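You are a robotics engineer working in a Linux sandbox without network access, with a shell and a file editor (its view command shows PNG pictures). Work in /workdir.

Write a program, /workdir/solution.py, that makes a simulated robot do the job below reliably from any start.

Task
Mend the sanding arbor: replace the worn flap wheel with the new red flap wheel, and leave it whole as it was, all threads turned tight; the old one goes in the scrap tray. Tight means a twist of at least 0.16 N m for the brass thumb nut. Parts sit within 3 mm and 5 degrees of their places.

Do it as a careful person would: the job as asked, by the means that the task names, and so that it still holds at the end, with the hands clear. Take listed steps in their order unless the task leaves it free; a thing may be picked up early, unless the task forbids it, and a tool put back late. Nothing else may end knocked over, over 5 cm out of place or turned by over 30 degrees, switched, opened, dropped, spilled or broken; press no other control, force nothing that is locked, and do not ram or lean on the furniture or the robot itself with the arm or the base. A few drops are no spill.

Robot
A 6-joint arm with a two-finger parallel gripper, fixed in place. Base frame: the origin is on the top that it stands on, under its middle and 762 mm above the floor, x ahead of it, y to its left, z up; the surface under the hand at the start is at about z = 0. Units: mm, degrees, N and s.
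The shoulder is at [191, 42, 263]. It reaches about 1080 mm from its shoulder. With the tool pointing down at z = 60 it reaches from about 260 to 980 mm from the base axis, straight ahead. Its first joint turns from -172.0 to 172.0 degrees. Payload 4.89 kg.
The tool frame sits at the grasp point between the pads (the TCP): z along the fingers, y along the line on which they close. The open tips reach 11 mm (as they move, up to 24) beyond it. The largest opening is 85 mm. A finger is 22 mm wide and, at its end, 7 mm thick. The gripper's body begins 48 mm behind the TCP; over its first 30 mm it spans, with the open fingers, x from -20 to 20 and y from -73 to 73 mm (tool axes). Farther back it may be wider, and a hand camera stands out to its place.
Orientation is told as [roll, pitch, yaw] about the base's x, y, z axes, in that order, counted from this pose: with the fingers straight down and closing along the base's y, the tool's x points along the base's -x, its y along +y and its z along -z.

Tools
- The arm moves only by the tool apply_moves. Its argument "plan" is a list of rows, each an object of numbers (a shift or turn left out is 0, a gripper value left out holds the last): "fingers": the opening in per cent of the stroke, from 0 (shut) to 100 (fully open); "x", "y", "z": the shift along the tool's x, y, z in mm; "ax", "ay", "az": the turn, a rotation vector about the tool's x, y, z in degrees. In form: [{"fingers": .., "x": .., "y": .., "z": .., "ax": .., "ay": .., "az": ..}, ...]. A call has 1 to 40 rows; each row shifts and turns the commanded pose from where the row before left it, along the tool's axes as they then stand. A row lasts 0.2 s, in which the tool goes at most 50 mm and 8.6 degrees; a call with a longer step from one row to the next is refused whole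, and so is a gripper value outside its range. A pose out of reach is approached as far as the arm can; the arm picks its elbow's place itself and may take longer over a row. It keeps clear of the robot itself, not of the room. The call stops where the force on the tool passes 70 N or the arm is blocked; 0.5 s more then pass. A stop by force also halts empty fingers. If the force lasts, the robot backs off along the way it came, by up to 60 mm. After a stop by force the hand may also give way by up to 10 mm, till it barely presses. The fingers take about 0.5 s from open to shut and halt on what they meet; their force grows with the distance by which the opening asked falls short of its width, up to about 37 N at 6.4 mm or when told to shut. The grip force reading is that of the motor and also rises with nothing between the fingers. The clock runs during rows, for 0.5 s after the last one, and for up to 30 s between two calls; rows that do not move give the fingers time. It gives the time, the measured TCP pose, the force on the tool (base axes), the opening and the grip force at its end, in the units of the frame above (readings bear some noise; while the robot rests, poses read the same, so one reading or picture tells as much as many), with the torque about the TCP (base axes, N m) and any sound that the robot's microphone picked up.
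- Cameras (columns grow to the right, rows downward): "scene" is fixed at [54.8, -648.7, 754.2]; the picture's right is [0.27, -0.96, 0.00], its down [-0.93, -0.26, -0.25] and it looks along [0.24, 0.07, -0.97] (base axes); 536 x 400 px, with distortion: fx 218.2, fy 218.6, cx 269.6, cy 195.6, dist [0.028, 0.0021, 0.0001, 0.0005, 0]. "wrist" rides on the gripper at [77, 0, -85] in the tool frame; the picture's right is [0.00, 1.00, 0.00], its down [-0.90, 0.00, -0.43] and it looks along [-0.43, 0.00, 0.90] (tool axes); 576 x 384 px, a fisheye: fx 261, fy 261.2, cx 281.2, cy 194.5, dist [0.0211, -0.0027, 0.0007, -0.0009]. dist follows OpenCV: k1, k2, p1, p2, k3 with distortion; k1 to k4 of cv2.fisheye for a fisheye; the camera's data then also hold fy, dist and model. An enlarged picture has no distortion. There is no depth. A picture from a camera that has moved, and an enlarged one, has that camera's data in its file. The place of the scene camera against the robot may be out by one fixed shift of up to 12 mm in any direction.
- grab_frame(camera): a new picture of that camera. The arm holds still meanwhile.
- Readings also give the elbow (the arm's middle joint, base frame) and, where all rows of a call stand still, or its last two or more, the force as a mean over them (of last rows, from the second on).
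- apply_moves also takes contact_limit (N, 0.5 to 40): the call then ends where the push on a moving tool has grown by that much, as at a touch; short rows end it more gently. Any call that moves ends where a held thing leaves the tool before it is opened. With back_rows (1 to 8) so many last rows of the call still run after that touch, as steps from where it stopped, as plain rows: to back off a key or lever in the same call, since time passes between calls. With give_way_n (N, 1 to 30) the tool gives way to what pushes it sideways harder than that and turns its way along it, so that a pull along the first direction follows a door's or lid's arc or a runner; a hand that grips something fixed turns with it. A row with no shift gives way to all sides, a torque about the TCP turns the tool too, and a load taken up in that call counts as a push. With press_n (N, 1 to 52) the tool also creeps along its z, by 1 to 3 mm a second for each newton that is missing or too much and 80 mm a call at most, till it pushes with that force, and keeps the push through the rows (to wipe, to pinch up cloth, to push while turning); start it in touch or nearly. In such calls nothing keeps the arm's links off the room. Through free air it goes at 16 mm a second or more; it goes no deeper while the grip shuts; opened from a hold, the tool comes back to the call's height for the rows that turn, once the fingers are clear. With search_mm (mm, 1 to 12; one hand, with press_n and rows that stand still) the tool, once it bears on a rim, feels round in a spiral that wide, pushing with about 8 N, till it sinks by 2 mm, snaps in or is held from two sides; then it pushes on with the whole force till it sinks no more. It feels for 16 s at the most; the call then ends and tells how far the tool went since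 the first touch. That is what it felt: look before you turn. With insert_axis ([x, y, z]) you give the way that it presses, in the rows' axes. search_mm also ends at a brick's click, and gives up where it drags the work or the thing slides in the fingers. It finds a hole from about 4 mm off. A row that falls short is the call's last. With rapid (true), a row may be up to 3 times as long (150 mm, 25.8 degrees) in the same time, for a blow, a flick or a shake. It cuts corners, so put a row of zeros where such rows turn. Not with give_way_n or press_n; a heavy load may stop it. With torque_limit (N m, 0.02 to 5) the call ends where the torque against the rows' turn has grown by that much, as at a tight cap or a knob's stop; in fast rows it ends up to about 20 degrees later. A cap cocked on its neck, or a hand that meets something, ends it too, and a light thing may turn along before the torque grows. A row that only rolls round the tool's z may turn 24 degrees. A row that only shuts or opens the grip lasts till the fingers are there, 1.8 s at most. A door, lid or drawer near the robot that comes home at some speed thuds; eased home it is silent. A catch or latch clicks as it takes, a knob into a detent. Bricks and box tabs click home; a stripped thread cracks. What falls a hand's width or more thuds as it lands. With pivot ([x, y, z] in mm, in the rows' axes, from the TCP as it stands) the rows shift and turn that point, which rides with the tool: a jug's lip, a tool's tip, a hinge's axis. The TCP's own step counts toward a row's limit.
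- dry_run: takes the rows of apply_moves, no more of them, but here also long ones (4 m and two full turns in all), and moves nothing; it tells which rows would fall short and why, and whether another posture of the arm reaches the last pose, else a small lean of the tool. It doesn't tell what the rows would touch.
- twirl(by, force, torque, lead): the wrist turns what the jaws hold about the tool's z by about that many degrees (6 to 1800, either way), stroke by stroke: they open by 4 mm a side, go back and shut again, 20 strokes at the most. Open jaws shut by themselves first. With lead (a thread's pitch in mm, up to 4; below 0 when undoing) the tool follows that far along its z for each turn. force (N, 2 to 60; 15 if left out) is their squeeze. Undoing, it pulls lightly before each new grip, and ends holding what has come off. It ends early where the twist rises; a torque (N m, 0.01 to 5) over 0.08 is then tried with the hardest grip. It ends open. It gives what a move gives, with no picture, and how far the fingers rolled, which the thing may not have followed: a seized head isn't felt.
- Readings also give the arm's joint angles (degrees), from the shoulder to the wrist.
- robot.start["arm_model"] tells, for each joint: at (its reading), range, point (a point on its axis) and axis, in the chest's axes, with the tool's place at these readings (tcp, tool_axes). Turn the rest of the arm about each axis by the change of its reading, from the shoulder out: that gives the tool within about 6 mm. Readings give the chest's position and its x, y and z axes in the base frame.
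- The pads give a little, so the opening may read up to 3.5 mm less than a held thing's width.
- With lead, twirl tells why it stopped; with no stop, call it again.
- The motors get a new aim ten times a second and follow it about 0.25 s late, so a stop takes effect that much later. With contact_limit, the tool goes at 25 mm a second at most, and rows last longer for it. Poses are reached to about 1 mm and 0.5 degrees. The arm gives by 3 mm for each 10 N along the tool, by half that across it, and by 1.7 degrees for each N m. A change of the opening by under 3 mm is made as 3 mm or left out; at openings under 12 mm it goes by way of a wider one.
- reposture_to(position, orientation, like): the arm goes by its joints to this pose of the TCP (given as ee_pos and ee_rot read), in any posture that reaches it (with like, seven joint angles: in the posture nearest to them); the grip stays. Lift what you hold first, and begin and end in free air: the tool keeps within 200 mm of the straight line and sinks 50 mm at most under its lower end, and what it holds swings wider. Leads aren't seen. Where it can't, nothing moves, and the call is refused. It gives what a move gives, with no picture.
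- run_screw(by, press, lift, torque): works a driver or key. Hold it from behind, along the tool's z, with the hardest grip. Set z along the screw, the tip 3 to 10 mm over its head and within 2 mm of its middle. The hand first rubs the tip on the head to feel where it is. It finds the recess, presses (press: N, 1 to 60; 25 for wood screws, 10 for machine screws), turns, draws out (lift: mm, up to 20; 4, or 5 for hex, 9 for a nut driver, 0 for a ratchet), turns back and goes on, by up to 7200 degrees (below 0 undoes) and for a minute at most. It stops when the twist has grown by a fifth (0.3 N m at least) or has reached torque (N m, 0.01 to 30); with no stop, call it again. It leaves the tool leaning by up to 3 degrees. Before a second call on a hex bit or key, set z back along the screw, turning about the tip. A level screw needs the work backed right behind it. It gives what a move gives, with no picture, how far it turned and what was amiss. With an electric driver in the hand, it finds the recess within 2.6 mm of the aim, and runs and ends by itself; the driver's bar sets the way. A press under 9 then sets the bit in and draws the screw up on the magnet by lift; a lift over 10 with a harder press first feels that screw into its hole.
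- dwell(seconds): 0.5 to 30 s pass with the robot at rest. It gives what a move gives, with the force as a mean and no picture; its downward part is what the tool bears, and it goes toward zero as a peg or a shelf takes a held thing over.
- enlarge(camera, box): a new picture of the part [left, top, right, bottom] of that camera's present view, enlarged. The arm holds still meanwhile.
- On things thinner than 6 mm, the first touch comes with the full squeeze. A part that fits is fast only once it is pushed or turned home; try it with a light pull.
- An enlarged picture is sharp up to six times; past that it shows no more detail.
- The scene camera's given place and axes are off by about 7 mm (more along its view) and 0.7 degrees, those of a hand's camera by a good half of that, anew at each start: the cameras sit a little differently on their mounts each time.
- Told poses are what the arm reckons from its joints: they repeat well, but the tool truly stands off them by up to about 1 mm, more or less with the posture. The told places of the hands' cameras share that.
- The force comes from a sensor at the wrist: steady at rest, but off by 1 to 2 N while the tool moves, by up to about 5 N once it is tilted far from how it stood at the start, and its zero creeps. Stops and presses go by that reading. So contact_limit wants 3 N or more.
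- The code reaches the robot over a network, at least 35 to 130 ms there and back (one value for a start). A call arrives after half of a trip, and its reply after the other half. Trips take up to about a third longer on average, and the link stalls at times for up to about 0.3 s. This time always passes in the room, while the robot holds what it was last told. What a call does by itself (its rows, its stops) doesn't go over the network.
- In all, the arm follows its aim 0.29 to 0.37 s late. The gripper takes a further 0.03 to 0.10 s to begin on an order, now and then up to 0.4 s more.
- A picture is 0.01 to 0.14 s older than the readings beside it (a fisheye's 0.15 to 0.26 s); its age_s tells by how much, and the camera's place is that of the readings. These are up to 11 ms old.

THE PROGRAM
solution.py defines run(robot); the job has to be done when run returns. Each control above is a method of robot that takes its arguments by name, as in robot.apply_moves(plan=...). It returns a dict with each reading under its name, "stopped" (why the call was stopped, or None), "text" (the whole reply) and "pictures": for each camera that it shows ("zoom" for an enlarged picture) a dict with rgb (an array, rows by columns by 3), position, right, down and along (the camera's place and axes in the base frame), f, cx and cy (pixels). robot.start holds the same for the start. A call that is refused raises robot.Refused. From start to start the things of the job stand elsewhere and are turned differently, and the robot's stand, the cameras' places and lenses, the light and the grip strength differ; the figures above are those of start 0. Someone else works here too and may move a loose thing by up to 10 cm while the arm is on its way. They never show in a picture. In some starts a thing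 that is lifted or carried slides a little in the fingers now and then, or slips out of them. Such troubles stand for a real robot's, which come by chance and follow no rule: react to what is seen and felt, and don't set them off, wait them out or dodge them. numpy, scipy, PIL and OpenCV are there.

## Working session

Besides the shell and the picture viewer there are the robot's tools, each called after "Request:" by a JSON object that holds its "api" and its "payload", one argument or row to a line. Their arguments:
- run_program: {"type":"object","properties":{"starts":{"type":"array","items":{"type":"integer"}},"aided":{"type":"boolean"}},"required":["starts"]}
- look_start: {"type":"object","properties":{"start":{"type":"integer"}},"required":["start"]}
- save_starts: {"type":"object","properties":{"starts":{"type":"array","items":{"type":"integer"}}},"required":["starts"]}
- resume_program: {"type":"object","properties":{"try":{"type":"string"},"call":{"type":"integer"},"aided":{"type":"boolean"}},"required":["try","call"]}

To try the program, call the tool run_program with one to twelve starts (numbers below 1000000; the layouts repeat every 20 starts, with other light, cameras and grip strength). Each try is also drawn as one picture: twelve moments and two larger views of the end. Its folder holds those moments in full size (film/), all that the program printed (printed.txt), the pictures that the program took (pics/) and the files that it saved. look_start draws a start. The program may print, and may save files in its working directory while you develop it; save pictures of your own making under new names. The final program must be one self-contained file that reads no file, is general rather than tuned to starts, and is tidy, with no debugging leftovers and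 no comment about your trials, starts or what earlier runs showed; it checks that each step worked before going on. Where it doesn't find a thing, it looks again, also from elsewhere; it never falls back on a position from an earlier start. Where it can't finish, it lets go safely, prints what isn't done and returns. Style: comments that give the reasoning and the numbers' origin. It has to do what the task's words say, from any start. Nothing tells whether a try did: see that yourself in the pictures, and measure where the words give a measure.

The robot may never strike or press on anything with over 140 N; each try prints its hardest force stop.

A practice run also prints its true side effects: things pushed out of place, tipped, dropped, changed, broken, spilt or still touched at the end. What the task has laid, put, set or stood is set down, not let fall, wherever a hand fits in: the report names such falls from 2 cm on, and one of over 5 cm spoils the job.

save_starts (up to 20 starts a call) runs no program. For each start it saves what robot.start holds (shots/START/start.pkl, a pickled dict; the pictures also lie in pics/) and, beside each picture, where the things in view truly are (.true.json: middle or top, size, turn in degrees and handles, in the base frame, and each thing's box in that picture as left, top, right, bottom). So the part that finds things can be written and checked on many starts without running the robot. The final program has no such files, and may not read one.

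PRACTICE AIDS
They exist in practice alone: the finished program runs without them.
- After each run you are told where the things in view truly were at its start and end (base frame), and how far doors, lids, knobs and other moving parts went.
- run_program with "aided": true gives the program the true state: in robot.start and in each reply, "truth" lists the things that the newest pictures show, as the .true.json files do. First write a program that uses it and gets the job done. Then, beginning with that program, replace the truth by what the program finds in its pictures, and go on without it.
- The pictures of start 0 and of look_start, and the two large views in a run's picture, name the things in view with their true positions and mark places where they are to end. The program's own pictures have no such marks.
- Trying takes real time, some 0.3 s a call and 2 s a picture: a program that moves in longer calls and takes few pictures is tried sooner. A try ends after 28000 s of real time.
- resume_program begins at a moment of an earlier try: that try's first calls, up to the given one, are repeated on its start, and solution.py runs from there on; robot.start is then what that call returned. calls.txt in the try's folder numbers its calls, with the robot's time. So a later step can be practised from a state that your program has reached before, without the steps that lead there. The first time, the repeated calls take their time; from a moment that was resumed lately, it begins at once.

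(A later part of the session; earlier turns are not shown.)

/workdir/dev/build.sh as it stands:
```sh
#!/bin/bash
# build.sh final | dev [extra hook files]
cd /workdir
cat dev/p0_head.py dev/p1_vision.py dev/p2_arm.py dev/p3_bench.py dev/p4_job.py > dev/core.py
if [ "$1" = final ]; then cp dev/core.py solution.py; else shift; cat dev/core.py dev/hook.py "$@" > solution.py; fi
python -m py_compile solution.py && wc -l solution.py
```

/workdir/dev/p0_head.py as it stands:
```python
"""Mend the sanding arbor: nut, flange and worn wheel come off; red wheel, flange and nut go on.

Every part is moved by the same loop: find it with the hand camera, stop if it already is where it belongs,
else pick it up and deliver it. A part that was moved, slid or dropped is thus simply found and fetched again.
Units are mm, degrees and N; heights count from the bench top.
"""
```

```bash
cd /workdir && cat dev/p4_job.py
```

```text
# ---------------------------------------------------------------- the job

# Share of a fitted outline that must lie on edges for the part to count as seen.
SEEN = 0.33
# How far the hand can pitch at the mat's level: one way the camera meets the mat, the other way the wrist does.
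PITCHES = -40, 72


def upright_pitch(axis):
    """The hand's pitch that stands a part upright whose axis, in the tool's axes, is this."""
    return np.degrees(np.arctan2(axis[0], -axis[2]))


class Job:
    def __init__(self, robot):
        self.robot, self.arm, self.bench = robot, Arm(robot), None
        self.where = {}
        self.stack = [SPINDLE, WORN, FLANGE, NUT]
        self.held = self.in_hand = self.overview = self.first_overview = None
        self.blocked_yaws = []

    # ------------------------------------------------------------ looking

    def travel(self, goal, axes=None, **options):
        """Up, across and down: at travel height nothing on the mat is in the way."""
        axes = hand_down(self.bench.yaw) if axes is None else axes
        self.arm.move(self.arm.nearest(goal, axes), axes, over=CLEAR, **options)

    def survey(self, back=0, along=0, roll=0):
        """A picture of the whole mat. From 330 mm the camera spans it and the fingers hide only what lies behind."""
        goal = self.bench.place(back - 50, along, 330)
        self.arm.rise(330 if self.overview is None else CLEAR)
        self.travel(goal, hand_down(self.bench.yaw + roll), opening=None if self.arm.laden else 85)
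        self.overview = self.arm.look()
        return self.overview

    def surveys(self):
        """Views from further places, for what the first one hides or shows in glare."""
        for place in ((0, 0, 0), (-50, 150, 0), (-50, -150, 0), (20, 0, 180), (-150, 0, 0)):
            try:
                yield self.survey(*place)
            except Setback as trouble:
                print("no view from there:", trouble)

    def find_bench(self):
        """Find the mat in the first pictures, then measure it and the tray from above."""
        pictures = list(self.robot.start["pictures"].values())
        for _ in range(3):
            for middle, heading in likely_mats(pictures):
                self.arm.unfold(middle)
                self.bench = Bench(middle, heading)
                if self.measure_bench():
                    return
            self.arm.move(self.arm.tcp + 40 * UP, hand_down(yaw_of(self.arm.axes) + 120))
            pictures = [self.robot.grab_frame(camera=name)["pictures"][name] for name in ("scene", "wrist")]
        raise GiveUp("the mat with the tray wasn't found")

    def measure_bench(self):
        for _ in range(4):
            view, guess = self.survey(), self.bench
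            chart = Chart(view, at_height(guess.middle, MAT_TOP), 500, 3)
            patches = chart.blobs(chart.green(), 30000)
            if not patches:
                return False
            middle, sides, heading = cv2.minAreaRect(patches[0][:, :2].astype(np.float32))
            bench = self.bench = Bench(at_height(middle, 0), heading + 90 * (sides[0] > sides[1]), np.sort(sides) / 2)
            if gap(bench.middle, guess.middle) > 30 or abs(wrap(bench.yaw - guess.yaw)) > 10:
                continue
            bench.hue = np.median(chart.hue[chart.green() & bench.on_mat(chart.points)], 0)
            return self.find_tray(view)
        return False

    def find_tray(self, view):
        chart = Chart(view, at_height(self.bench.middle, (MAT_TOP + TRAY_RIM) / 2), 500, 3)
        for patch in chart.blobs(self.bench.coloured(chart, TRAY_HUE, 0.24), 6000):
            middle, sides, _ = cv2.minAreaRect(patch[:, :2].astype(np.float32))
            if np.abs(np.array(sides) - 2 * TRAY_HALF).max() < 40:
                self.bench.tray = at_height(middle, 0)
                return True
        return False

    def find_arbor(self):
        """Find the brass nut on the arbor, and use it to learn how the camera truly sits on the hand."""
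        arm, bench = self.arm, self.bench
        for view in self.surveys():
            chart = Chart(view, at_height(bench.middle, NUT.seat + NUT.height), 400, 2)
            for patch in chart.blobs(bench.coloured(chart, NUT.hue, 0.38) & bench.on_mat(chart.points), 200)[:3]:
                guess = Pose(at_height(patch.mean(0), NUT.seat))
                guess = find_level(NUT, arm.look(guess.at(15), 50), guess, 15, standing(NUT.seat, 3))
                if guess.score < SEEN:
                    continue
                views = []
                # Far and near, steep and slanting views tell the camera's tilt from its shift; the half turn
                # tells both from the nut's own place.
                for roll, x, z in ((0, 0, 130), (0, 60, 45), (0, 0, 45), (180, 0, 45), (180, 0, 130)):
                    axes = hand_down(bench.yaw + roll)
                    arm.move(at_height(guess.foot, NUT.seat + NUT.height) - axes @ [x, 0, z], axes)
                    views.append(arm.look(guess.at(15), 30))
                mount, pose, miss = calibrate(NUT, views, Pose(at_height(guess.foot, NUT.seat)))
                if pose.score > SEEN and miss < 0.8:
                    arm.mount, bench.arbor = mount, at_height(pose.foot, 0)
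                    for part in self.stack:
                        self.where[part] = Pose(at_height(pose.foot, part.seat))
                    self.first_overview = self.survey()
                    return
        raise GiveUp("the arbor with its brass nut wasn't found")

    def on_spindle(self, pose):
        return gap(pose.foot, self.bench.arbor) < 5 and pose.foot[2] > HOLDER_TOP + 10 and pose.tilt < 20

    def has_colour(self, part, pose, view):
        """Whether a ring on the part has its colour; red, blue, brass and grey are 0.8 or more apart."""
        facing = swing(UP, view.eye - part.middle(pose))
        points = part.middle(pose) + ring(0.62 * part.radius, np.arange(0, 6.2, 0.2), part.height / 2) @ facing.T
        colours = cv2.remap(view.rgb, view.project(points)[None].astype(np.float32), None, cv2.INTER_LINEAR)[0]
        return np.linalg.norm(np.median(hues(colours), 0) - self.bench.hue - part.hue) < 0.4

    def doubt(self, part, pose):
        """No part sinks into what is under it, and one off the spindle seldom lies above that."""
        floors = self.bench.floor(part.middle(pose) + ring(part.radius, np.arange(0, 6.2, 0.8), 0))
        low = part.lowest(pose)
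        if low < floors.min() - 2.5:
            return 1
        return 0 if self.on_spindle(pose) or np.abs(floors - low).min() < 2.5 else 0.05

    def inspect(self, part, guess):
        """The part's pose from two slanting views of the guess, or None if it isn't there."""
        arm, bench = self.arm, self.bench
        middle, axes, height = part.middle(guess), hand_down(bench.yaw), CLEAR + 15
        rise = height - arm.eye[2] - middle[2]
        spots = []
        for slant in ((-0.15, 0.45), (-0.15, -0.45), (-0.55, 0), (-0.5, 0.4), (-0.5, -0.4), (0.05, 0)):
            x, y, _ = bench.local(middle - axes @ arm.eye) + rise * np.r_[slant, 0]
            spot = arm.nearest(bench.place(min(x, bench.half[0] - 60), y, height), axes)
            sight = middle + np.linspace(25 / rise, 0.6, 12)[:, None] * (spot + axes @ arm.eye - middle)
            hidden = 0 if self.on_spindle(guess) else max(part.radius - bench.clearance(sight, None, self.stack_top()), 0)
            spots.append((spot, hidden + 0.1 * len(spots)))
        # The best pair is 40 degrees apart or more, and the arbor hides little of the part from either.
        pair = max(itertools.combinations(spots, 2),
                   key=lambda two: 40 * min(gap(two[0][0], two[1][0]) / rise, 0.75) - two[0][1] - two[1][1])
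        views = []
        for spot, _ in sorted(pair, key=lambda one: gap(one[0], arm.tcp)):
            self.travel(spot, opening=85)
            views.append(arm.look(middle, part.radius + 35))
        pose = find_any(part, views, middle, 35, lambda pose: self.doubt(part, pose))
        return pose if pose.score > SEEN and any(self.has_colour(part, pose, view) for view in views) else None

    def landing(self, part, spot):
        """The pose of a part that has come down flat at this spot, on the arbor or beside it."""
        off = gap(spot, self.bench.arbor)
        if off < 14 or part in self.stack and off > 60:
            return Pose(at_height(spot, max(part.seat, self.stack_top()) if part not in self.stack else part.seat))
        return Pose(at_height(spot, self.stack_top() - 15 if off < 35 else self.bench.floor(spot)))

    def candidates(self, part, view):
        """Spots of the part's colour; in a view like the first one, also spots that have changed since then."""
        bench = self.bench
        level = at_height(bench.middle, (part.seat if part in self.stack else MAT_TOP) + part.height * 0.7)
        chart = Chart(view, level, 600, 2)
        mask = bench.coloured(chart, part.hue, 0.3 if part in (RED, NUT) else 0.13)
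        if part not in (RED, NUT) and gap(view.eye, self.first_overview.eye) < 5:
            ratio = np.log((chart.rgb + 12.0) / (Chart(self.first_overview, level, 600, 2).rgb + 12.0))
            changed = np.linalg.norm(ratio - np.median(ratio[chart.seen], 0), axis=-1) > 0.25
            mask = changed & bench.near(chart.points) & ~bench.coloured(chart, 0, 0.12)
        spots = [patch.mean(0) for patch in chart.blobs(mask, 0.5 * part.radius ** 2)]
        others = [other.middle(pose) for other, pose in self.where.items() if other is not part]
        last = self.where[part].foot if part in self.where else bench.middle
        spots.sort(key=lambda spot: gap(spot, last) + 300 * any(gap(spot, other) < 20 for other in others))
        return [self.landing(part, spot) for spot in spots[:3]]

    def guesses(self, part):
        """Where the part last was, then wherever it seems to show, then all round its last place."""
        last = self.where.get(part)
        yield from [last] if last else []
        for view in self.surveys():
            yield from self.candidates(part, view)
        for radius, count in ((50, 6), (100, 12)) if last else ():
            for spot in last.foot + ring(radius, 2 * np.pi * np.arange(count) / count, 0):
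                if self.bench.near(spot):
                    yield self.landing(part, spot)

    def locate(self, part):
        """The part's pose. If it is on the arbor, that also tells where the arbor now stands."""
        for guess in self.guesses(part):
            try:
                pose = self.inspect(part, guess)
            except Setback:
                continue
            if pose:
                self.where[part] = pose
                if part in self.stack and pose.tilt < 3 and abs(pose.foot[2] - part.seat) < 2:
                    self.bench.arbor = at_height(pose.foot, 0)
                return pose
        raise GiveUp(f"the {part.name} wasn't found")

    def measure_in_hand(self):
        """Where the held part is in the tool's axes; it may have slid since the last look."""
        arm, part, last = self.arm, self.held, self.in_hand
        guess = last.carried_by(arm.tcp, arm.axes)
        view = arm.look(part.middle(guess), part.radius + 12)

        def belief(pose):
            # The pads centre the part and square it; along and about them it is free to slide.
            local = pose.seen_from(arm.tcp, arm.axes)
            shift = part.middle(local) - part.middle(last)
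            return np.r_[shift[0] / 4, part.middle(local)[1] / 0.7, shift[2] / 1.2,
                         np.degrees(local.axis - last.axis) / [4, 1.5, 4]]

        pose = find_level(part, view, guess, 10, belief)
        if pose.score < SEEN:
            raise Setback(f"the {part.name} doesn't sit in the fingers as it should")
        self.in_hand = pose.seen_from(arm.tcp, arm.axes)

    # ------------------------------------------------------------ picking up and setting down

    def stack_top(self):
        return 104 if {WORN, RED} & set(self.stack) else SPINDLE.seat

    def room(self, tcp, axes, opening, clutter):
        """The hand's clearance in a pose, up to the 12 mm that are enough."""
        points = tcp + hand_points(round(opening)) @ axes.T
        if (points[:, 2] - MAT_TOP * self.bench.on_mat(points)).min() < 0.5:
            return -100
        return min(self.bench.clearance(points, clutter, self.stack_top()), 12)

    def choose(self, options):
        """The best of some (merit, tcp, axes) that the arm can come down to, with its wrist clear of the bench."""
        for merit, tcp, axes in sorted(options, key=lambda option: -option[0]):
            joints = self.arm.posture(tcp, axes)
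            if merit < -90 or joints is None or self.arm.chain(joints)[0][3:, 2].min() < 100:
                continue
            if self.arm.posture(tcp + 70 * UP, axes) is not None:
                return tcp, axes
        raise Setback("the hand has no way to get there")

    def grip_point(self, part, pose, axes):
        """The TCP and the width of a grip; the finger tips' lowest corner stays 1.5 mm above what the part is on."""
        height, width, bite = part.tilted_grip if pose.tilt > 12 else part.grip
        tips = pose.at(height) + axes[:, 2] * bite
        tips[2] = max(tips[2], part.lowest(pose) + 1.5 + 11 * abs(axes[2, 0]))
        return tips - axes[:, 2] * tip_reach(width), width

    def plan_grip(self, part, pose):
        """The hand's axes for a grip across the part with room round it, and if possible along its axis."""
        bench, middle = self.bench, part.middle(pose)
        if self.on_spindle(pose):
            return hand_down(bench.yaw)
        x, y, _ = bench.local(middle)
        self.travel(bench.place(min(x + 60, bench.half[0] - 60), y, CLEAR + 15), opening=85)
        clutter = bench.clutter(self.arm.look(), middle, 90)
        clutter = cKDTree(clutter[np.linalg.norm((clutter - middle)[:, :2], axis=1) > part.radius + 9, :2])
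        options = []
        for yaw, pitch in itertools.product(bench.yaw + np.arange(-180, 180, 10), range(PITCHES[0], 41, 4)):
            axes = hand_down(yaw, pitch)
            skew, lean = abs(90 - angle(axes[:, 1], pose.axis)), upright_pitch(pose.axis @ axes)
            tcp, width = self.grip_point(part, pose, axes)
            tried = sum(abs(wrap(2 * (yaw - other))) < 50 for other in self.blocked_yaws)
            cost = 0.02 * abs(yaw - bench.yaw) + 0.7 * skew + 0.05 * abs(pitch) + 15 * tried
            # Best is a grip that can go straight to the arbor; next, one that the hand can set upright.
            cost += 0.3 * min(abs(lean), 15) + 0.3 * abs(lean - np.clip(lean, *PITCHES))
            options.append((self.room(tcp, axes, width + 18, clutter) - cost, tcp, axes))
        return self.choose(options)[1]

    def reach_for(self, part, pose, axes):
        """Bring the open fingers round the part, looking just above it and again down there, in case it is moved."""
        arm = self.arm
        tcp, width = self.grip_point(part, pose, axes)
        self.travel(at_height(tcp, CLEAR + 5), axes, opening=width + 18)
        hover = part.highest(pose) + 45
        if hover < CLEAR and arm.move(at_height(tcp, hover), contact_limit=8):
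            raise Setback(f"something is in the way above the {part.name}")
        pose = self.confirm(part, pose, 12)
        tcp, _ = self.grip_point(part, pose, axes)
        arm.settle(at_height(tcp, arm.tcp[2]))
        if arm.move(tcp, step=10, contact_limit=6) and arm.tcp[2] > tcp[2] + 2:
            self.blocked_yaws.append(yaw_of(axes))
            raise Setback(f"the fingers met something on the way down to the {part.name}")
        return self.confirm(part, pose, 4)

    def confirm(self, part, pose, reach):
        """The pose, corrected by a look from where the hand is; its height and tilt are kept."""
        view = self.arm.look(part.middle(pose), part.radius + 14)

        def belief(trial):
            return np.r_[np.degrees(trial.axis - pose.axis), trial.foot[2] - pose.foot[2]] / 0.3

        seen = find_level(part, view, pose, reach, belief)
        if seen.score < 0.8 * SEEN:
            raise Setback(f"the {part.name} is no longer where it was")
        return seen

    def rested(self, part, pose):
        """A part that stands flat on a known face has that face's height, which beats what two pictures give."""
        level = part.seat if self.on_spindle(pose) else self.bench.floor(pose.foot)
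        if pose.tilt < 5 and abs(pose.foot[2] - level) < 3.5:
            return Pose(at_height(pose.foot, level), UP, pose.score)
        return pose

    def pick(self, part, pose):
        arm = self.arm
        pose = self.rested(part, pose)
        mounted = self.on_spindle(pose)
        axes = self.plan_grip(part, pose)
        pose = self.reach_for(part, pose, axes)
        if mounted and part is NUT:
            pose = self.unscrew(pose)
        else:
            arm.shut()
        if abs(arm.opening - self.grip_point(part, pose, axes)[1]) > 4:
            raise Setback(f"the fingers closed to {arm.opening} mm, not on the {part.name}")
        # The pads centre the part and square it.
        local = pose.seen_from(arm.tcp, arm.axes)
        self.held, arm.laden = part, True
        self.in_hand = part.around(part.middle(local) * [1, 0, 1], local.axis * [1, 0, 1])
        self.blocked_yaws = []
        if mounted:
            if pose.foot[2] < SPINDLE_TIP + 3 and self.sticks(SPINDLE_TIP + 6 - pose.foot[2]):
                raise Setback(f"the {part.name} sticks on the spindle")
            self.stack = [other for other in self.stack if other is not part]
        else:
            arm.rise(arm.tcp[2] + 15)
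            self.measure_in_hand()

    def set_down(self, spots, merits, clutter):
        """Set the held part down, by feel and as upright as the hand can turn it, at the best of some spots."""
        arm, bench, part = self.arm, self.bench, self.held
        pitches = np.unique(np.clip(np.clip(upright_pitch(self.in_hand.axis), *PITCHES) + np.arange(-12, 13, 4), *PITCHES))
        options = []
        for yaw, pitch in itertools.product(bench.yaw + np.arange(-180, 180, 30), pitches):
            axes = hand_down(yaw, pitch)
            hanging = self.in_hand.carried_by(np.zeros(3), axes)
            cost = 0.6 * hanging.tilt + 0.01 * abs(wrap(yaw - yaw_of(arm.axes)))
            for spot, merit in zip(spots, merits):
                tcp = at_height(spot - part.middle(hanging), bench.floor(spot) - part.lowest(hanging))
                options.append((merit + 2 * self.room(tcp, axes, arm.opening + 12, clutter) - cost, tcp, axes))
        goal, axes = self.choose(options)
        self.travel(goal + 42 * UP, axes)
        if arm.move(goal + 8 * UP, step=10, contact_limit=5) and arm.tcp[2] > goal[2] + 14:
            raise Setback(f"something is in the way of the {part.name}")
        arm.move(goal - 7 * UP, step=1.5, contact_limit=4)
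        self.let_go()

    def let_go(self):
        arm, part = self.arm, self.held
        self.where[part] = self.in_hand.carried_by(arm.tcp, arm.axes)
        arm.open(arm.opening + 12)
        self.held = None
        arm.move(arm.tcp + 35 * UP)

    def park(self):
        """Set the held part on a free spot of the mat, near the arbor and rather on the robot's side."""
        bench, part = self.bench, self.held
        taken = [pose.foot + ring(other.radius, np.arange(0, 6.2, 0.5), 0)
                 for other, pose in self.where.items() if other is not part]
        clutter = cKDTree(np.vstack([bench.clutter(self.overview, bench.middle, 380), *taken])[:, :2])
        spots = np.array([bench.place(x, y, 0) for x in np.arange(45 - bench.half[0], bench.half[0] - 60, 15)
                          for y in np.arange(45 - bench.half[1], bench.half[1] - 45, 15)])
        room = np.minimum.reduce([clutter.query(spots[:, :2])[0],
                                  box_distance(bench.local(spots, bench.arbor), HOLDER_HALF),
                                  box_distance(bench.local(spots, bench.tray), TRAY_HALF)])
        merits = np.minimum(room - part.radius - 40, 0) - 0.1 * np.linalg.norm(spots - bench.arbor, axis=1)
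        merits -= 0.03 * np.linalg.norm(spots, axis=1) + 0.05 * np.abs(bench.local(spots)[:, 0])
        best = np.argsort(-merits)[:12]
        self.set_down(spots[best], merits[best] - merits.max(), clutter)

    def scrap(self):
        """Set the held wheel in the tray, as near its middle as the arm reaches."""
        offsets = np.array([[x, y, 0] for x in range(-24, 25, 8) for y in range(-24, 25, 8)])
        self.set_down(self.bench.tray + offsets @ self.bench.axes.T, -0.15 * np.linalg.norm(offsets, axis=1), None)

    def mount(self):
        """Slip the held part over the spindle and down to its seat; the nut, onto its thread and tight."""
        arm, bench, part, below = self.arm, self.bench, self.held, self.stack[-1]
        axes = hand_down(bench.yaw)
        # With the hand 50 mm short of it, the arbor shows beside the held part.
        self.travel(at_height(bench.arbor, CLEAR) - 50 * axes[:, 0], axes)
        self.measure_in_hand()
        try:
            bench.arbor = at_height(self.confirm(below, Pose(at_height(bench.arbor, below.seat)), 12).foot, 0)
        except Setback:
            self.park()
            self.locate(below)
            raise
        lean = angle(self.in_hand.axis, -UP)
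        if lean > 6:
            return self.park()
        if lean > 1.5:
            axes = swing(axes @ self.in_hand.axis, UP) @ axes
        hanging = axes @ self.in_hand.foot
        arm.settle(at_height(bench.arbor, SPINDLE_TIP + 5) - hanging, axes)
        if part is NUT:
            return self.screw_on(SPINDLE_TIP - hanging[2])
        seated = part.seat - hanging[2]
        for _ in range(3):
            arm.move(at_height(arm.tcp, seated - 5), step=2.5, contact_limit=6)
            if arm.tcp[2] < seated + 2.5:
                self.let_go()
                return
            arm.rows([{}] * 5, press_n=8, search_mm=4)
            if arm.tcp[2] < seated + 1.5:
                self.let_go()
                return
        raise Setback(f"the {part.name} doesn't go down the spindle")

    # ------------------------------------------------------------ the thread

    def sticks(self, lift):
        """Lift what is held, gently: the holder weighs 24 N and would come along. True if it doesn't follow."""
        return self.arm.move(self.arm.tcp + lift * UP, step=1.5 if lift < 10 else 5, contact_limit=10)

    def unscrew(self, pose):
        """Turn the nut up to the spindle's tip; ends holding it, free of the thread."""
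        arm, height = self.arm, pose.foot[2]
        above = arm.tcp[2] - height
        for _ in range(16):
            if height < SPINDLE_TIP - 0.3:
                by = np.clip((SPINDLE_TIP - height) * 360 / PITCH, 120, 720)
                height += arm.twirl(-by, force=45, lead=-PITCH) * PITCH / 360
                continue
            if not arm.laden:
                arm.settle(at_height(self.bench.arbor, SPINDLE_TIP + above))
            arm.shut()
            held = Pose(at_height(self.bench.arbor, arm.tcp[2] - above)).seen_from(arm.tcp, arm.axes)
            if not self.sticks(7):
                return held.carried_by(arm.tcp, arm.axes)
            height -= 0.6
        raise Setback("the nut doesn't come off its thread")

    def screw_on(self, touch):
        """Start the nut without letting go, for it would fall if the thread hadn't caught; then run it down."""
        arm = self.arm
        arm.move(at_height(arm.tcp, touch - 5), step=1.5, contact_limit=5)
        arm.rows([{"az": min(150, 168 - arm.joints[6]) / 10}] * 10, press_n=5)
        arm.aim = hand_down(yaw_of(arm.axes))
        if not self.sticks(8):
            raise Setback("the nut didn't catch the thread")
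        self.held = None
        self.where[NUT] = Pose(at_height(self.bench.arbor, NUT.seat))
        self.run_down()

    def run_down(self):
        arm = self.arm
        for _ in range(8):
            arm.twirl(720, force=30, lead=PITCH, torque=0.17)
            if arm.stopped:
                break
        arm.open(47)
        arm.rise(CLEAR)

    def prove_tight(self):
        """Twist the seated nut with the hardest grip until it bears well over the 0.16 N m asked for."""
        arm = self.arm
        self.reach_for(NUT, Pose(at_height(self.bench.arbor, NUT.seat)), hand_down(self.bench.yaw))
        zero = arm.twist
        arm.shut()
        borne = []
        for _ in range(12):
            arm.rows([{"az": 1}] * 3 + [{}] * 2)
            borne.append(-(arm.twist - zero))
            if min(borne[-2:]) > 0.2 and len(borne) > 1:
                break
        arm.open(47)
        arm.move(at_height(arm.tcp, CLEAR))
        return np.mean(borne[-2:])

    # ------------------------------------------------------------ the steps

    def recover(self):
        """After a setback: note where a lost part would have fallen, and get the hand empty and clear."""
        arm = self.arm
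        if self.held and not arm.laden:
            spot = self.in_hand.carried_by(arm.tcp, arm.axes).foot
            self.where[self.held] = self.landing(self.held, spot)
            self.held = None
        if self.held and arm.tcp[2] < CLEAR - 10 and self.sticks(CLEAR - arm.tcp[2]):
            self.let_go()
        if self.held:
            self.survey()
            self.park()
        else:
            arm.open(max(arm.opening + 8, 40))
        arm.rise(CLEAR)

    def bring(self, part, arrived, deliver):
        troubled = False
        for _ in range(14):
            try:
                if troubled:
                    self.recover()
                troubled = False
                pose = self.locate(part)
                if arrived(part, pose):
                    return
                self.pick(part, pose)
                deliver() if angle(self.in_hand.axis, -UP) < 6 else self.park()
            except Setback as trouble:
                print(f"{part.name}: {trouble}; looking again")
                troubled = True
        raise GiveUp(f"the {part.name} couldn't be put in its place")

    def aside(self, part, pose):
        return part.lowest(pose) < MAT_TOP + 6 and not self.bench.in_tray(pose.foot)

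    def scrapped(self, part, pose):
        return self.bench.in_tray(pose.foot, part.radius) and pose.tilt < 8 and pose.foot[2] < TRAY_FLOOR + 5

    def seated(self, part, pose):
        if self.on_spindle(pose) and pose.tilt < 4 and abs(pose.foot[2] - part.seat) < 2:
            self.stack.append(part)
            return True
        return False

    def tighten(self):
        twist = self.prove_tight()
        if twist < 0.18:
            raise GiveUp(f"the nut bears only {twist:.2f} N m")

    def steps(self):
        return [("find the mat and the tray", self.find_bench),
                ("find the arbor", self.find_arbor),
                ("take off the nut", lambda: self.bring(NUT, self.aside, self.park)),
                ("take off the flange", lambda: self.bring(FLANGE, self.aside, self.park)),
                ("put the worn wheel in the tray", lambda: self.bring(WORN, self.scrapped, self.scrap)),
                ("put on the red wheel", lambda: self.bring(RED, self.seated, self.mount)),
                ("put on the flange", lambda: self.bring(FLANGE, self.seated, self.mount)),
                ("put on the nut", lambda: self.bring(NUT, self.seated, self.mount)),
                ("tighten the nut", self.tighten)]


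def run(robot):
    job = Job(robot)
    steps = job.steps()
    try:
        while steps:
            steps[0][1]()
            steps.pop(0)
        job.arm.rise(260)
        print("done")
    except (GiveUp, Setback, robot.Refused) as trouble:
        print(f"{trouble}. Not done: " + ", ".join(name for name, _ in steps))
```

```bash
cd /workdir && cat dev/hook.py dev/h_flip.py dev/tools.py; ls runs | tail -30
```

```text
# ================================================================ development hook
import pickle as _pk, sys as _sys, time as _time, traceback as _tb
_LOG = open('log.txt', 'w'); _REC = []; _S = dict(n=0, truth=[], t=0)
def _log(*a): print(*a, file=_LOG, flush=True)
def _f(v, k=1): return '[' + ' '.join(f'{x:.{k}f}' for x in v) + ']'
def _who(d=2):
    f = _sys._getframe(d); out = []
    while f and len(out) < 2:
        n = f.f_code.co_name
        if n not in ('rows', 'move', 'look', 'note', 'call', 'wrapped', '<lambda>', 'travel', 'rise', 'settle'): out.append(n)
        f = f.f_back
    return '<'.join(out)
def _true(name):
    for t in _S['truth']:
        if t['name'] == name: return f"TRUE {t['centre']} y{t['yaw']} t{t['tilt']}".replace('.0', '').replace(',', '')
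    return ''
class _Spy:
    def __init__(s, r):
        s._r = r; s.Refused = r.Refused; s.start = {k: v for k, v in r.start.items() if k != 'truth'}
    def __getattr__(s, name):
        def call(**kw):
            if 'before' in _S: _S['before'](s, name, kw)
            r = getattr(s._r, name)(**kw); _S['n'] += 1
            if r.get('truth'): _S['truth'] = r['truth']
            for p in r.get('pictures', {}).values(): p['n'] = _S['n']; p['truth'] = r.get('truth')
            if 'ee_pos' in r:
                _S['t'] = r['t']
                o = ' '.join(f'{k}={v}' for k, v in kw.items() if k not in ('plan', 'position', 'like'))
                _log(_S['n'], r['t'], name[:5], _who(), _f(r['ee_pos']), _f(r['ee_rot']), 'F', _f(r.get('mean force', r['ft_force'])), 'Mz', r['moment'][2], 'w', r['gripper_width'], o,
                     r.get('fingers rolled', ''), r.get('the tool went since the first touch', ''), (r['stopped'] or '').split(';')[0][:90], r.get('sound', ''))
            return r
        return call
def _pack(v):
    cv2.imwrite('v%03d.png' % v.data.get('n', 0), v.rgb[..., ::-1])
    return dict({k: x for k, x in v.data.items() if k != 'rgb'}, hand=v.hand, mount=_S['job'].arm.mount)
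def _wrap_fit(name):
    fn = globals()[name]
    def wrapped(shape, views, guess, *a):
        t0 = _time.process_time(); p = fn(shape, views, guess, *a)
        if _who() .startswith('calibrate'): return p
        vs = views if isinstance(views, list) else [views]
        _log('    FIT', _who(), shape.name, [v.data.get('n') for v in vs], 'mid', _f(shape.middle(p)), 'axis', _f(np.degrees(p.axis[:2])), 't%.1f' % p.tilt, 'score %.2f' % p.score, _true(shape.name), '%.1fs' % (_time.process_time() - t0))
        g = guess[0] if isinstance(guess, list) else guess
        _REC.append(dict(who=_who(), part=shape.name, views=[_pack(v) for v in vs], guess=(g.foot, g.axis) if isinstance(g, Pose) else g, fit=(p.foot, p.axis, p.score)))
        _pk.dump(_REC, open('fits.pkl', 'wb'))
        return p
    globals()[name] = wrapped
_wrap_fit('find_level'); _wrap_fit('find_any')
_cal = calibrate
def calibrate(*a):
    m, p, miss = _cal(*a); _log('    CAL', _f(m, 2), _f(p.foot), '%.2f miss %.2f' % (p.score, miss), _true(NUT.name)); return m, p, miss
_init = Job.__init__
def _job_init(s, robot): _init(s, robot); _S['job'] = s
Job.__init__ = _job_init
_print = print
def print(*a, **k):
    _print(*a, **k)
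    if 'file' not in k: _print('PRINT', *a, file=_LOG, flush=True)
_run = run
def run(robot):
    try: _run(_Spy(robot))
    except Exception:
        _log(_tb.format_exc()); raise

# ---- dev: throw parts into odd poses
import random as _rnd
_park = Job.park
_done = {}
def _odd_park(s):
    part = s.held; k = _done.get(part, 0); _done[part] = k + 1
    if k or not s.arm.laden: return _park(s)
    _toss(s)
def _toss(s):
    arm, b, part = s.arm, s.bench, s.held
    r = _rnd.Random(int(arm.tcp[0] * 10 + arm.tcp[2] * 1000 + b.arbor[1] * 100))
    mode = r.choice(['flip', 'flip', 'edge', 'fling'])
    if mode == 'flip':
        axes = hand_down(b.yaw + 180, r.uniform(55, 75)); spot = b.arbor + b.axes @ [r.uniform(70, 110), r.uniform(-60, 100), r.uniform(185, 200)]
    else:
        axes = hand_down(b.yaw + r.uniform(-60, 60)); spot = b.arbor + ring(r.uniform(8, 55), r.uniform(0, 6.28), 175)
    s.travel(spot, axes)
    way = ring(40, r.uniform(0, 6.28), 0) @ axes if mode == 'fling' else np.zeros(3)
    row = dict(zip('xyz', map(float, way)))
    _log('TOSS', mode, part.name)
    arm.rows([dict(row, fingers=min(100., (arm.opening + 15) / .85)), row, {}, {}, {'fingers': 0}, {}, {}, {}])
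Job.park = _odd_park
_scrap = Job.scrap
def _odd_scrap(s):
    k = _done.get(s.held, 0); _done[s.held] = k + 1
    return _scrap(s) if k else _toss(s)
Job.scrap = _odd_scrap
_mount = Job.mount
def _odd_mount(s):
    if s.held is RED and RED not in _done:
        _done[RED] = 1; return _toss(s)
    return _mount(s)
Job.mount = _odd_mount
import sys,pickle,json,glob,time,os; sys.path.insert(0,'/workdir/dev')
os.system('cd /workdir && cat dev/p0_head.py dev/p1_vision.py dev/p2_arm.py dev/p3_bench.py dev/p4_job.py > dev/core.py')
from core import *
np.set_printoptions(precision=2,suppress=True,linewidth=200)
PARTS={p.name:p for p in (NUT,FLANGE,RED,WORN,SPINDLE)}
def view_of(run,d):
    f=f"{run}/v{d['n']:03d}.png"
    return View(dict(d,rgb=cv2.imread(f)[...,::-1].copy()),d['mount'],d['hand'])
def fits(run): return pickle.load(open(run+'/fits.pkl','rb'))
def overlay(shape,view,pose,im=None,col=(0,255,255),crop=None,size=300,text=''):
    im=view.rgb.copy() if im is None else im
    px,_=drawn(view,pose,*shape.outline(pose,view)[:2])
    for u,v in px:
        if abs(u)<5000 and abs(v)<5000: cv2.circle(im,(int(u*16),int(v*16)),12,col,-1,cv2.LINE_AA,4)
    if crop:
        m=shape.middle(pose); k=int(crop*view.px_per_mm(m)); u=np.clip(view.project(m),0,im.shape[0]).astype(int)
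        im=np.pad(im,((k,k),(k,k),(0,0)))[u[1]:u[1]+2*k,u[0]:u[0]+2*k]
    im=cv2.resize(im,(size,size),interpolation=cv2.INTER_AREA); cv2.putText(im,text,(3,14),0,.42,(255,255,0),1,cv2.LINE_AA)
    return im
def grid(ims,cols,name='/tmp/a.png'):
    ims=list(ims); ims+=[ims[0]*0]*(-len(ims)%cols)
    cv2.imwrite(name,np.vstack([np.hstack(ims[i:i+cols]) for i in range(0,len(ims),cols)])[...,::-1])
011_start7
011_start8
011_start9
012_start0
012_start2
012_start5
013_start0
013_start1
013_start2
013_start3
013_start4
013_start5
014_start16
014_start2
014_start3
014_start5
015_start12
015_start18
015_start2
015_start4
015_start5
015_start6
015_start7
015_start9
016_start20
016_start21
016_start23
016_start28
016_start30
016_start38
```

```bash
cd /workdir && dev/build.sh final
```

```text
1278 solution.py
```

Request:
{"api": "run_program", "payload": {
  "starts": [41,48,50,51,53,55]
}}

```text
start 41: the program ran to its end; ended at 646 s after 186 calls; force stops 0; side effects: none; picture: runs/017_start41/film.png
truly, at the start (base frame, mm): red flap wheel middle [255.0, -381.0, 27.0], turned 31.0 degrees; clamping flange middle [195.0, -620.0, 111.0], turned -90.0 degrees; brass thumb nut middle [195.0, -620.0, 125.0], turned -90.0 degrees; worn flap wheel middle [195.0, -620.0, 89.0], turned -90.0 degrees; scrap tray top [195.0, -825.0, 16.0], turned -90.0 degrees; arbor holder middle [195.0, -620.0, 69.0], turned -90.0 degrees; blue flap wheel middle [150.0, -430.0, 27.0], turned -90.0 degrees; flap wheel board middle [250.0, -620.0, 15.0], turned -90.0 degrees; scrap tray middle [195.0, -825.0, 30.0], turned -90.0 degrees
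truly, at the end (base frame, mm): red flap wheel middle [195.0, -620.0, 89.0], turned -9.0 degrees; clamping flange middle [195.0, -620.0, 111.0], turned -91.0 degrees; brass thumb nut middle [195.0, -619.0, 125.0], turned -38.0 degrees; worn flap wheel middle [192.0, -822.0, 31.0], turned -95.0 degrees; scrap tray top [195.0, -825.0, 16.0], turned -90.0 degrees; arbor holder middle [195.0, -619.0, 69.0], turned -90.0 degrees; flap wheel board middle [250.0, -620.0, 15.0], turned -90.0 degrees; blue flap wheel middle [150.0, -430.0, 27.0], turned -90.0 degrees; scrap tray middle [195.0, -825.0, 30.0], turned -90.0 degrees; flap wheel leaflet middle [497.0, -627.0, 143.0], turned -91.0 degrees
truly, parts that move: extraction switch turns from 0 (shut) to 90 (open) degrees: 0 at the start, 0 to 0 on the way, 0 at the end; drill power switch turns from 0 (shut) to 90 (open) degrees: 0 at the start, 0 to 0 on the way, 0 at the end
done

start 48: the program ran to its end; ended at 623 s after 185 calls; force stops 0; side effects: none; picture: runs/017_start48/film.png
truly, at the start (base frame, mm): red flap wheel middle [301.0, -408.0, 27.0], turned 95.0 degrees; clamping flange middle [195.0, -570.0, 111.0], turned -90.0 degrees; brass thumb nut middle [195.0, -570.0, 125.0], turned -90.0 degrees; worn flap wheel middle [195.0, -570.0, 89.0], turned -90.0 degrees; scrap tray top [195.0, -775.0, 16.0], turned -90.0 degrees; blue flap wheel middle [150.0, -380.0, 27.0], turned -90.0 degrees; drill bit middle [350.0, -119.0, 65.0], turned -90.0 degrees; extraction switch middle [475.0, -252.0, 46.0], turned to 0.0 degrees (shut 0.0, open 90.0); arbor holder middle [195.0, -570.0, 69.0], turned -90.0 degrees; flap wheel leaflet middle [490.0, -570.0, 143.0], turned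 -90.0 degrees; flap wheel board middle [250.0, -570.0, 15.0], turned -90.0 degrees; drill power switch middle [475.0, -168.0, 46.0], turned to 0.0 degrees (shut 0.0, open 90.0); drill bit middle [350.0, -67.0, 65.0], turned -90.0 degrees; drill bit middle [350.0, -41.0, 65.0], turned -90.0 degrees; bit stand middle [350.0, -80.0, 20.0], turned -90.0 degrees
truly, at the end (base frame, mm): red flap wheel middle [195.0, -568.0, 89.0], turned 94.0 degrees; clamping flange middle [195.0, -568.0, 111.0], turned -102.0 degrees; brass thumb nut middle [195.0, -568.0, 125.0], turned -9.0 degrees; worn flap wheel middle [194.0, -772.0, 31.0], turned -90.0 degrees; scrap tray top [195.0, -775.0, 16.0], turned -90.0 degrees; arbor holder middle [195.0, -568.0, 69.0], turned -91.0 degrees; flap wheel board middle [250.0, -570.0, 15.0], turned -90.0 degrees; blue flap wheel middle [150.0, -380.0, 27.0], turned -90.0 degrees; scrap tray middle [195.0, -775.0, 30.0], turned -90.0 degrees; flap wheel leaflet middle [490.0, -570.0, 143.0], turned -90.0 degrees
truly, parts that move: extraction switch turns from 0 (shut) to 90 (open) degrees: 0 at the start, 0 to 0 on the way, 0 at the end; drill power switch turns from 0 (shut) to 90 (open) degrees: 0 at the start, 0 to 0 on the way, 0 at the end
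done

start 50: the program ran to its end; ended at 640 s after 184 calls; force stops 0; side effects: none; picture: runs/017_start50/film.png
truly, at the start (base frame, mm): red flap wheel middle [225.0, -391.0, 27.0], turned -141.0 degrees; clamping flange middle [145.0, -670.0, 111.0], turned -90.0 degrees; brass thumb nut middle [145.0, -670.0, 125.0], turned -90.0 degrees; worn flap wheel middle [145.0, -670.0, 89.0], turned -90.0 degrees; scrap tray top [145.0, -875.0, 16.0], turned -90.0 degrees; drill power switch middle [425.0, -268.0, 46.0], turned to 0.0 degrees (shut 0.0, open 90.0); extraction switch middle [425.0, -352.0, 46.0], turned to 0.0 degrees (shut 0.0, open 90.0); drill bit middle [300.0, -219.0, 65.0], turned -90.0 degrees; drill bit middle [300.0, -167.0, 65.0], turned -90.0 degrees; drill bit middle [300.0, -141.0, 65.0], turned -90.0 degrees; bit stand middle [300.0, -180.0, 20.0], turned -90.0 degrees; pliers middle [713.0, -132.0, 606.0], turned -82.0 degrees
truly, at the end (base frame, mm): red flap wheel middle [146.0, -669.0, 89.0], turned -142.0 degrees; clamping flange middle [146.0, -669.0, 111.0], turned -113.0 degrees; brass thumb nut middle [146.0, -669.0, 125.0], turned -79.0 degrees; worn flap wheel middle [145.0, -877.0, 31.0], turned -90.0 degrees; scrap tray top [145.0, -875.0, 16.0], turned -90.0 degrees; arbor holder middle [146.0, -669.0, 69.0], turned -91.0 degrees; flap wheel board middle [200.0, -670.0, 15.0], turned -90.0 degrees; blue flap wheel middle [100.0, -480.0, 27.0], turned -90.0 degrees; scrap tray middle [145.0, -875.0, 30.0], turned -90.0 degrees; flap wheel leaflet middle [440.0, -670.0, 143.0], turned -90.0 degrees
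truly, parts that move: drill power switch turns from 0 (shut) to 90 (open) degrees: 0 at the start, 0 to 0 on the way, 0 at the end; extraction switch turns from 0 (shut) to 90 (open) degrees: 0 at the start, 0 to 0 on the way, 0 at the end
done

start 51: the program ran to its end; ended at 645 s after 196 calls; force stops 0; side effects: none; picture: runs/017_start51/film.png
truly, at the start (base frame, mm): red flap wheel middle [267.0, -392.0, 27.0], turned -53.0 degrees; clamping flange middle [245.0, -670.0, 111.0], turned -90.0 degrees; brass thumb nut middle [245.0, -670.0, 125.0], turned -90.0 degrees; worn flap wheel middle [245.0, -670.0, 89.0], turned -90.0 degrees; scrap tray top [245.0, -875.0, 16.0], turned -90.0 degrees; arbor holder middle [245.0, -670.0, 69.0], turned -90.0 degrees
truly, at the end (base frame, mm): red flap wheel middle [245.0, -668.0, 89.0], turned -53.0 degrees; clamping flange middle [244.0, -668.0, 111.0], turned -102.0 degrees; brass thumb nut middle [244.0, -668.0, 125.0], turned 11.0 degrees; worn flap wheel middle [241.0, -878.0, 31.0], turned -90.0 degrees; scrap tray top [245.0, -875.0, 16.0], turned -90.0 degrees; arbor holder middle [244.0, -668.0, 69.0], turned -90.0 degrees; flap wheel board middle [300.0, -670.0, 15.0], turned -90.0 degrees; blue flap wheel middle [200.0, -480.0, 27.0], turned -90.0 degrees; scrap tray middle [245.0, -875.0, 30.0], turned -90.0 degrees; flap wheel leaflet middle [539.0, -670.0, 143.0], turned -90.0 degrees
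truly, parts that move: extraction switch turns from 0 (shut) to 90 (open) degrees: 0 at the start, 0 to 0 on the way, 0 at the end; drill power switch turns from 0 (shut) to 90 (open) degrees: 0 at the start, 0 to 0 on the way, 0 at the end
done

start 53: the program ran to its end; ended at 639 s after 192 calls; force stops 0; side effects: none; picture: runs/017_start53/film.png
truly, at the start (base frame, mm): red flap wheel middle [315.0, -338.0, 27.0], turned 157.0 degrees; clamping flange middle [245.0, -620.0, 111.0], turned -90.0 degrees; brass thumb nut middle [245.0, -620.0, 125.0], turned -90.0 degrees; worn flap wheel middle [245.0, -620.0, 89.0], turned -90.0 degrees; scrap tray top [245.0, -825.0, 16.0], turned -90.0 degrees; blue flap wheel middle [200.0, -430.0, 27.0], turned -90.0 degrees; arbor holder middle [245.0, -620.0, 69.0], turned -90.0 degrees; flap wheel board middle [300.0, -620.0, 15.0], turned -90.0 degrees; drill bit middle [400.0, -169.0, 65.0], turned -90.0 degrees
truly, at the end (base frame, mm): red flap wheel middle [245.0, -619.0, 89.0], turned 156.0 degrees; clamping flange middle [245.0, -619.0, 111.0], turned -90.0 degrees; brass thumb nut middle [245.0, -619.0, 125.0], turned -90.0 degrees; worn flap wheel middle [247.0, -821.0, 31.0], turned -90.0 degrees; scrap tray top [245.0, -825.0, 16.0], turned -90.0 degrees; arbor holder middle [245.0, -619.0, 69.0], turned -90.0 degrees; flap wheel board middle [300.0, -620.0, 15.0], turned -90.0 degrees; blue flap wheel middle [200.0, -430.0, 27.0], turned -90.0 degrees; scrap tray middle [245.0, -825.0, 30.0], turned -90.0 degrees; flap wheel leaflet middle [545.0, -627.0, 143.0], turned -89.0 degrees
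truly, parts that move: extraction switch turns from 0 (shut) to 90 (open) degrees: 0 at the start, 0 to 0 on the way, 0 at the end; drill power switch turns from 0 (shut) to 90 (open) degrees: 0 at the start, 0 to 0 on the way, 0 at the end; top bench drawer slides from 0 (shut) to 400 (open) mm: 0 at the start, 0 to 0 on the way, 0 at the end
done

start 55: the program ran to its end; ended at 657 s after 183 calls; force stops 0; side effects: none; picture: runs/017_start55/film.png
truly, at the start (base frame, mm): red flap wheel middle [293.0, -515.0, 27.0], turned -116.0 degrees; clamping flange middle [145.0, -720.0, 111.0], turned -90.0 degrees; brass thumb nut middle [145.0, -720.0, 125.0], turned -90.0 degrees; worn flap wheel middle [145.0, -720.0, 89.0], turned -90.0 degrees; scrap tray top [145.0, -925.0, 16.0], turned -90.0 degrees; blue flap wheel middle [100.0, -530.0, 27.0], turned -90.0 degrees; arbor holder middle [145.0, -720.0, 69.0], turned -90.0 degrees; flap wheel leaflet middle [440.0, -720.0, 143.0], turned -90.0 degrees; flap wheel board middle [200.0, -720.0, 15.0], turned -90.0 degrees; drill bit middle [300.0, -269.0, 65.0], turned -90.0 degrees; extraction switch middle [425.0, -402.0, 46.0], turned to 0.0 degrees (shut 0.0, open 90.0)
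truly, at the end (base frame, mm): red flap wheel middle [145.0, -718.0, 89.0], turned -117.0 degrees; clamping flange middle [145.0, -718.0, 111.0], turned -91.0 degrees; brass thumb nut middle [145.0, -718.0, 125.0], turned -21.0 degrees; worn flap wheel middle [135.0, -917.0, 31.0], turned -120.0 degrees; scrap tray top [145.0, -925.0, 16.0], turned -90.0 degrees; arbor holder middle [145.0, -718.0, 69.0], turned -91.0 degrees; flap wheel board middle [200.0, -720.0, 15.0], turned -90.0 degrees; blue flap wheel middle [100.0, -530.0, 27.0], turned -90.0 degrees; scrap tray middle [145.0, -925.0, 30.0], turned -90.0 degrees; flap wheel leaflet middle [440.0, -720.0, 143.0], turned -90.0 degrees
truly, parts that move: extraction switch turns from 0 (shut) to 90 (open) degrees: 0 at the start, 0 to 0 on the way, 0 at the end; drill power switch turns from 0 (shut) to 90 (open) degrees: 0 at the start, 0 to 0 on the way, 0 at the end
done
```

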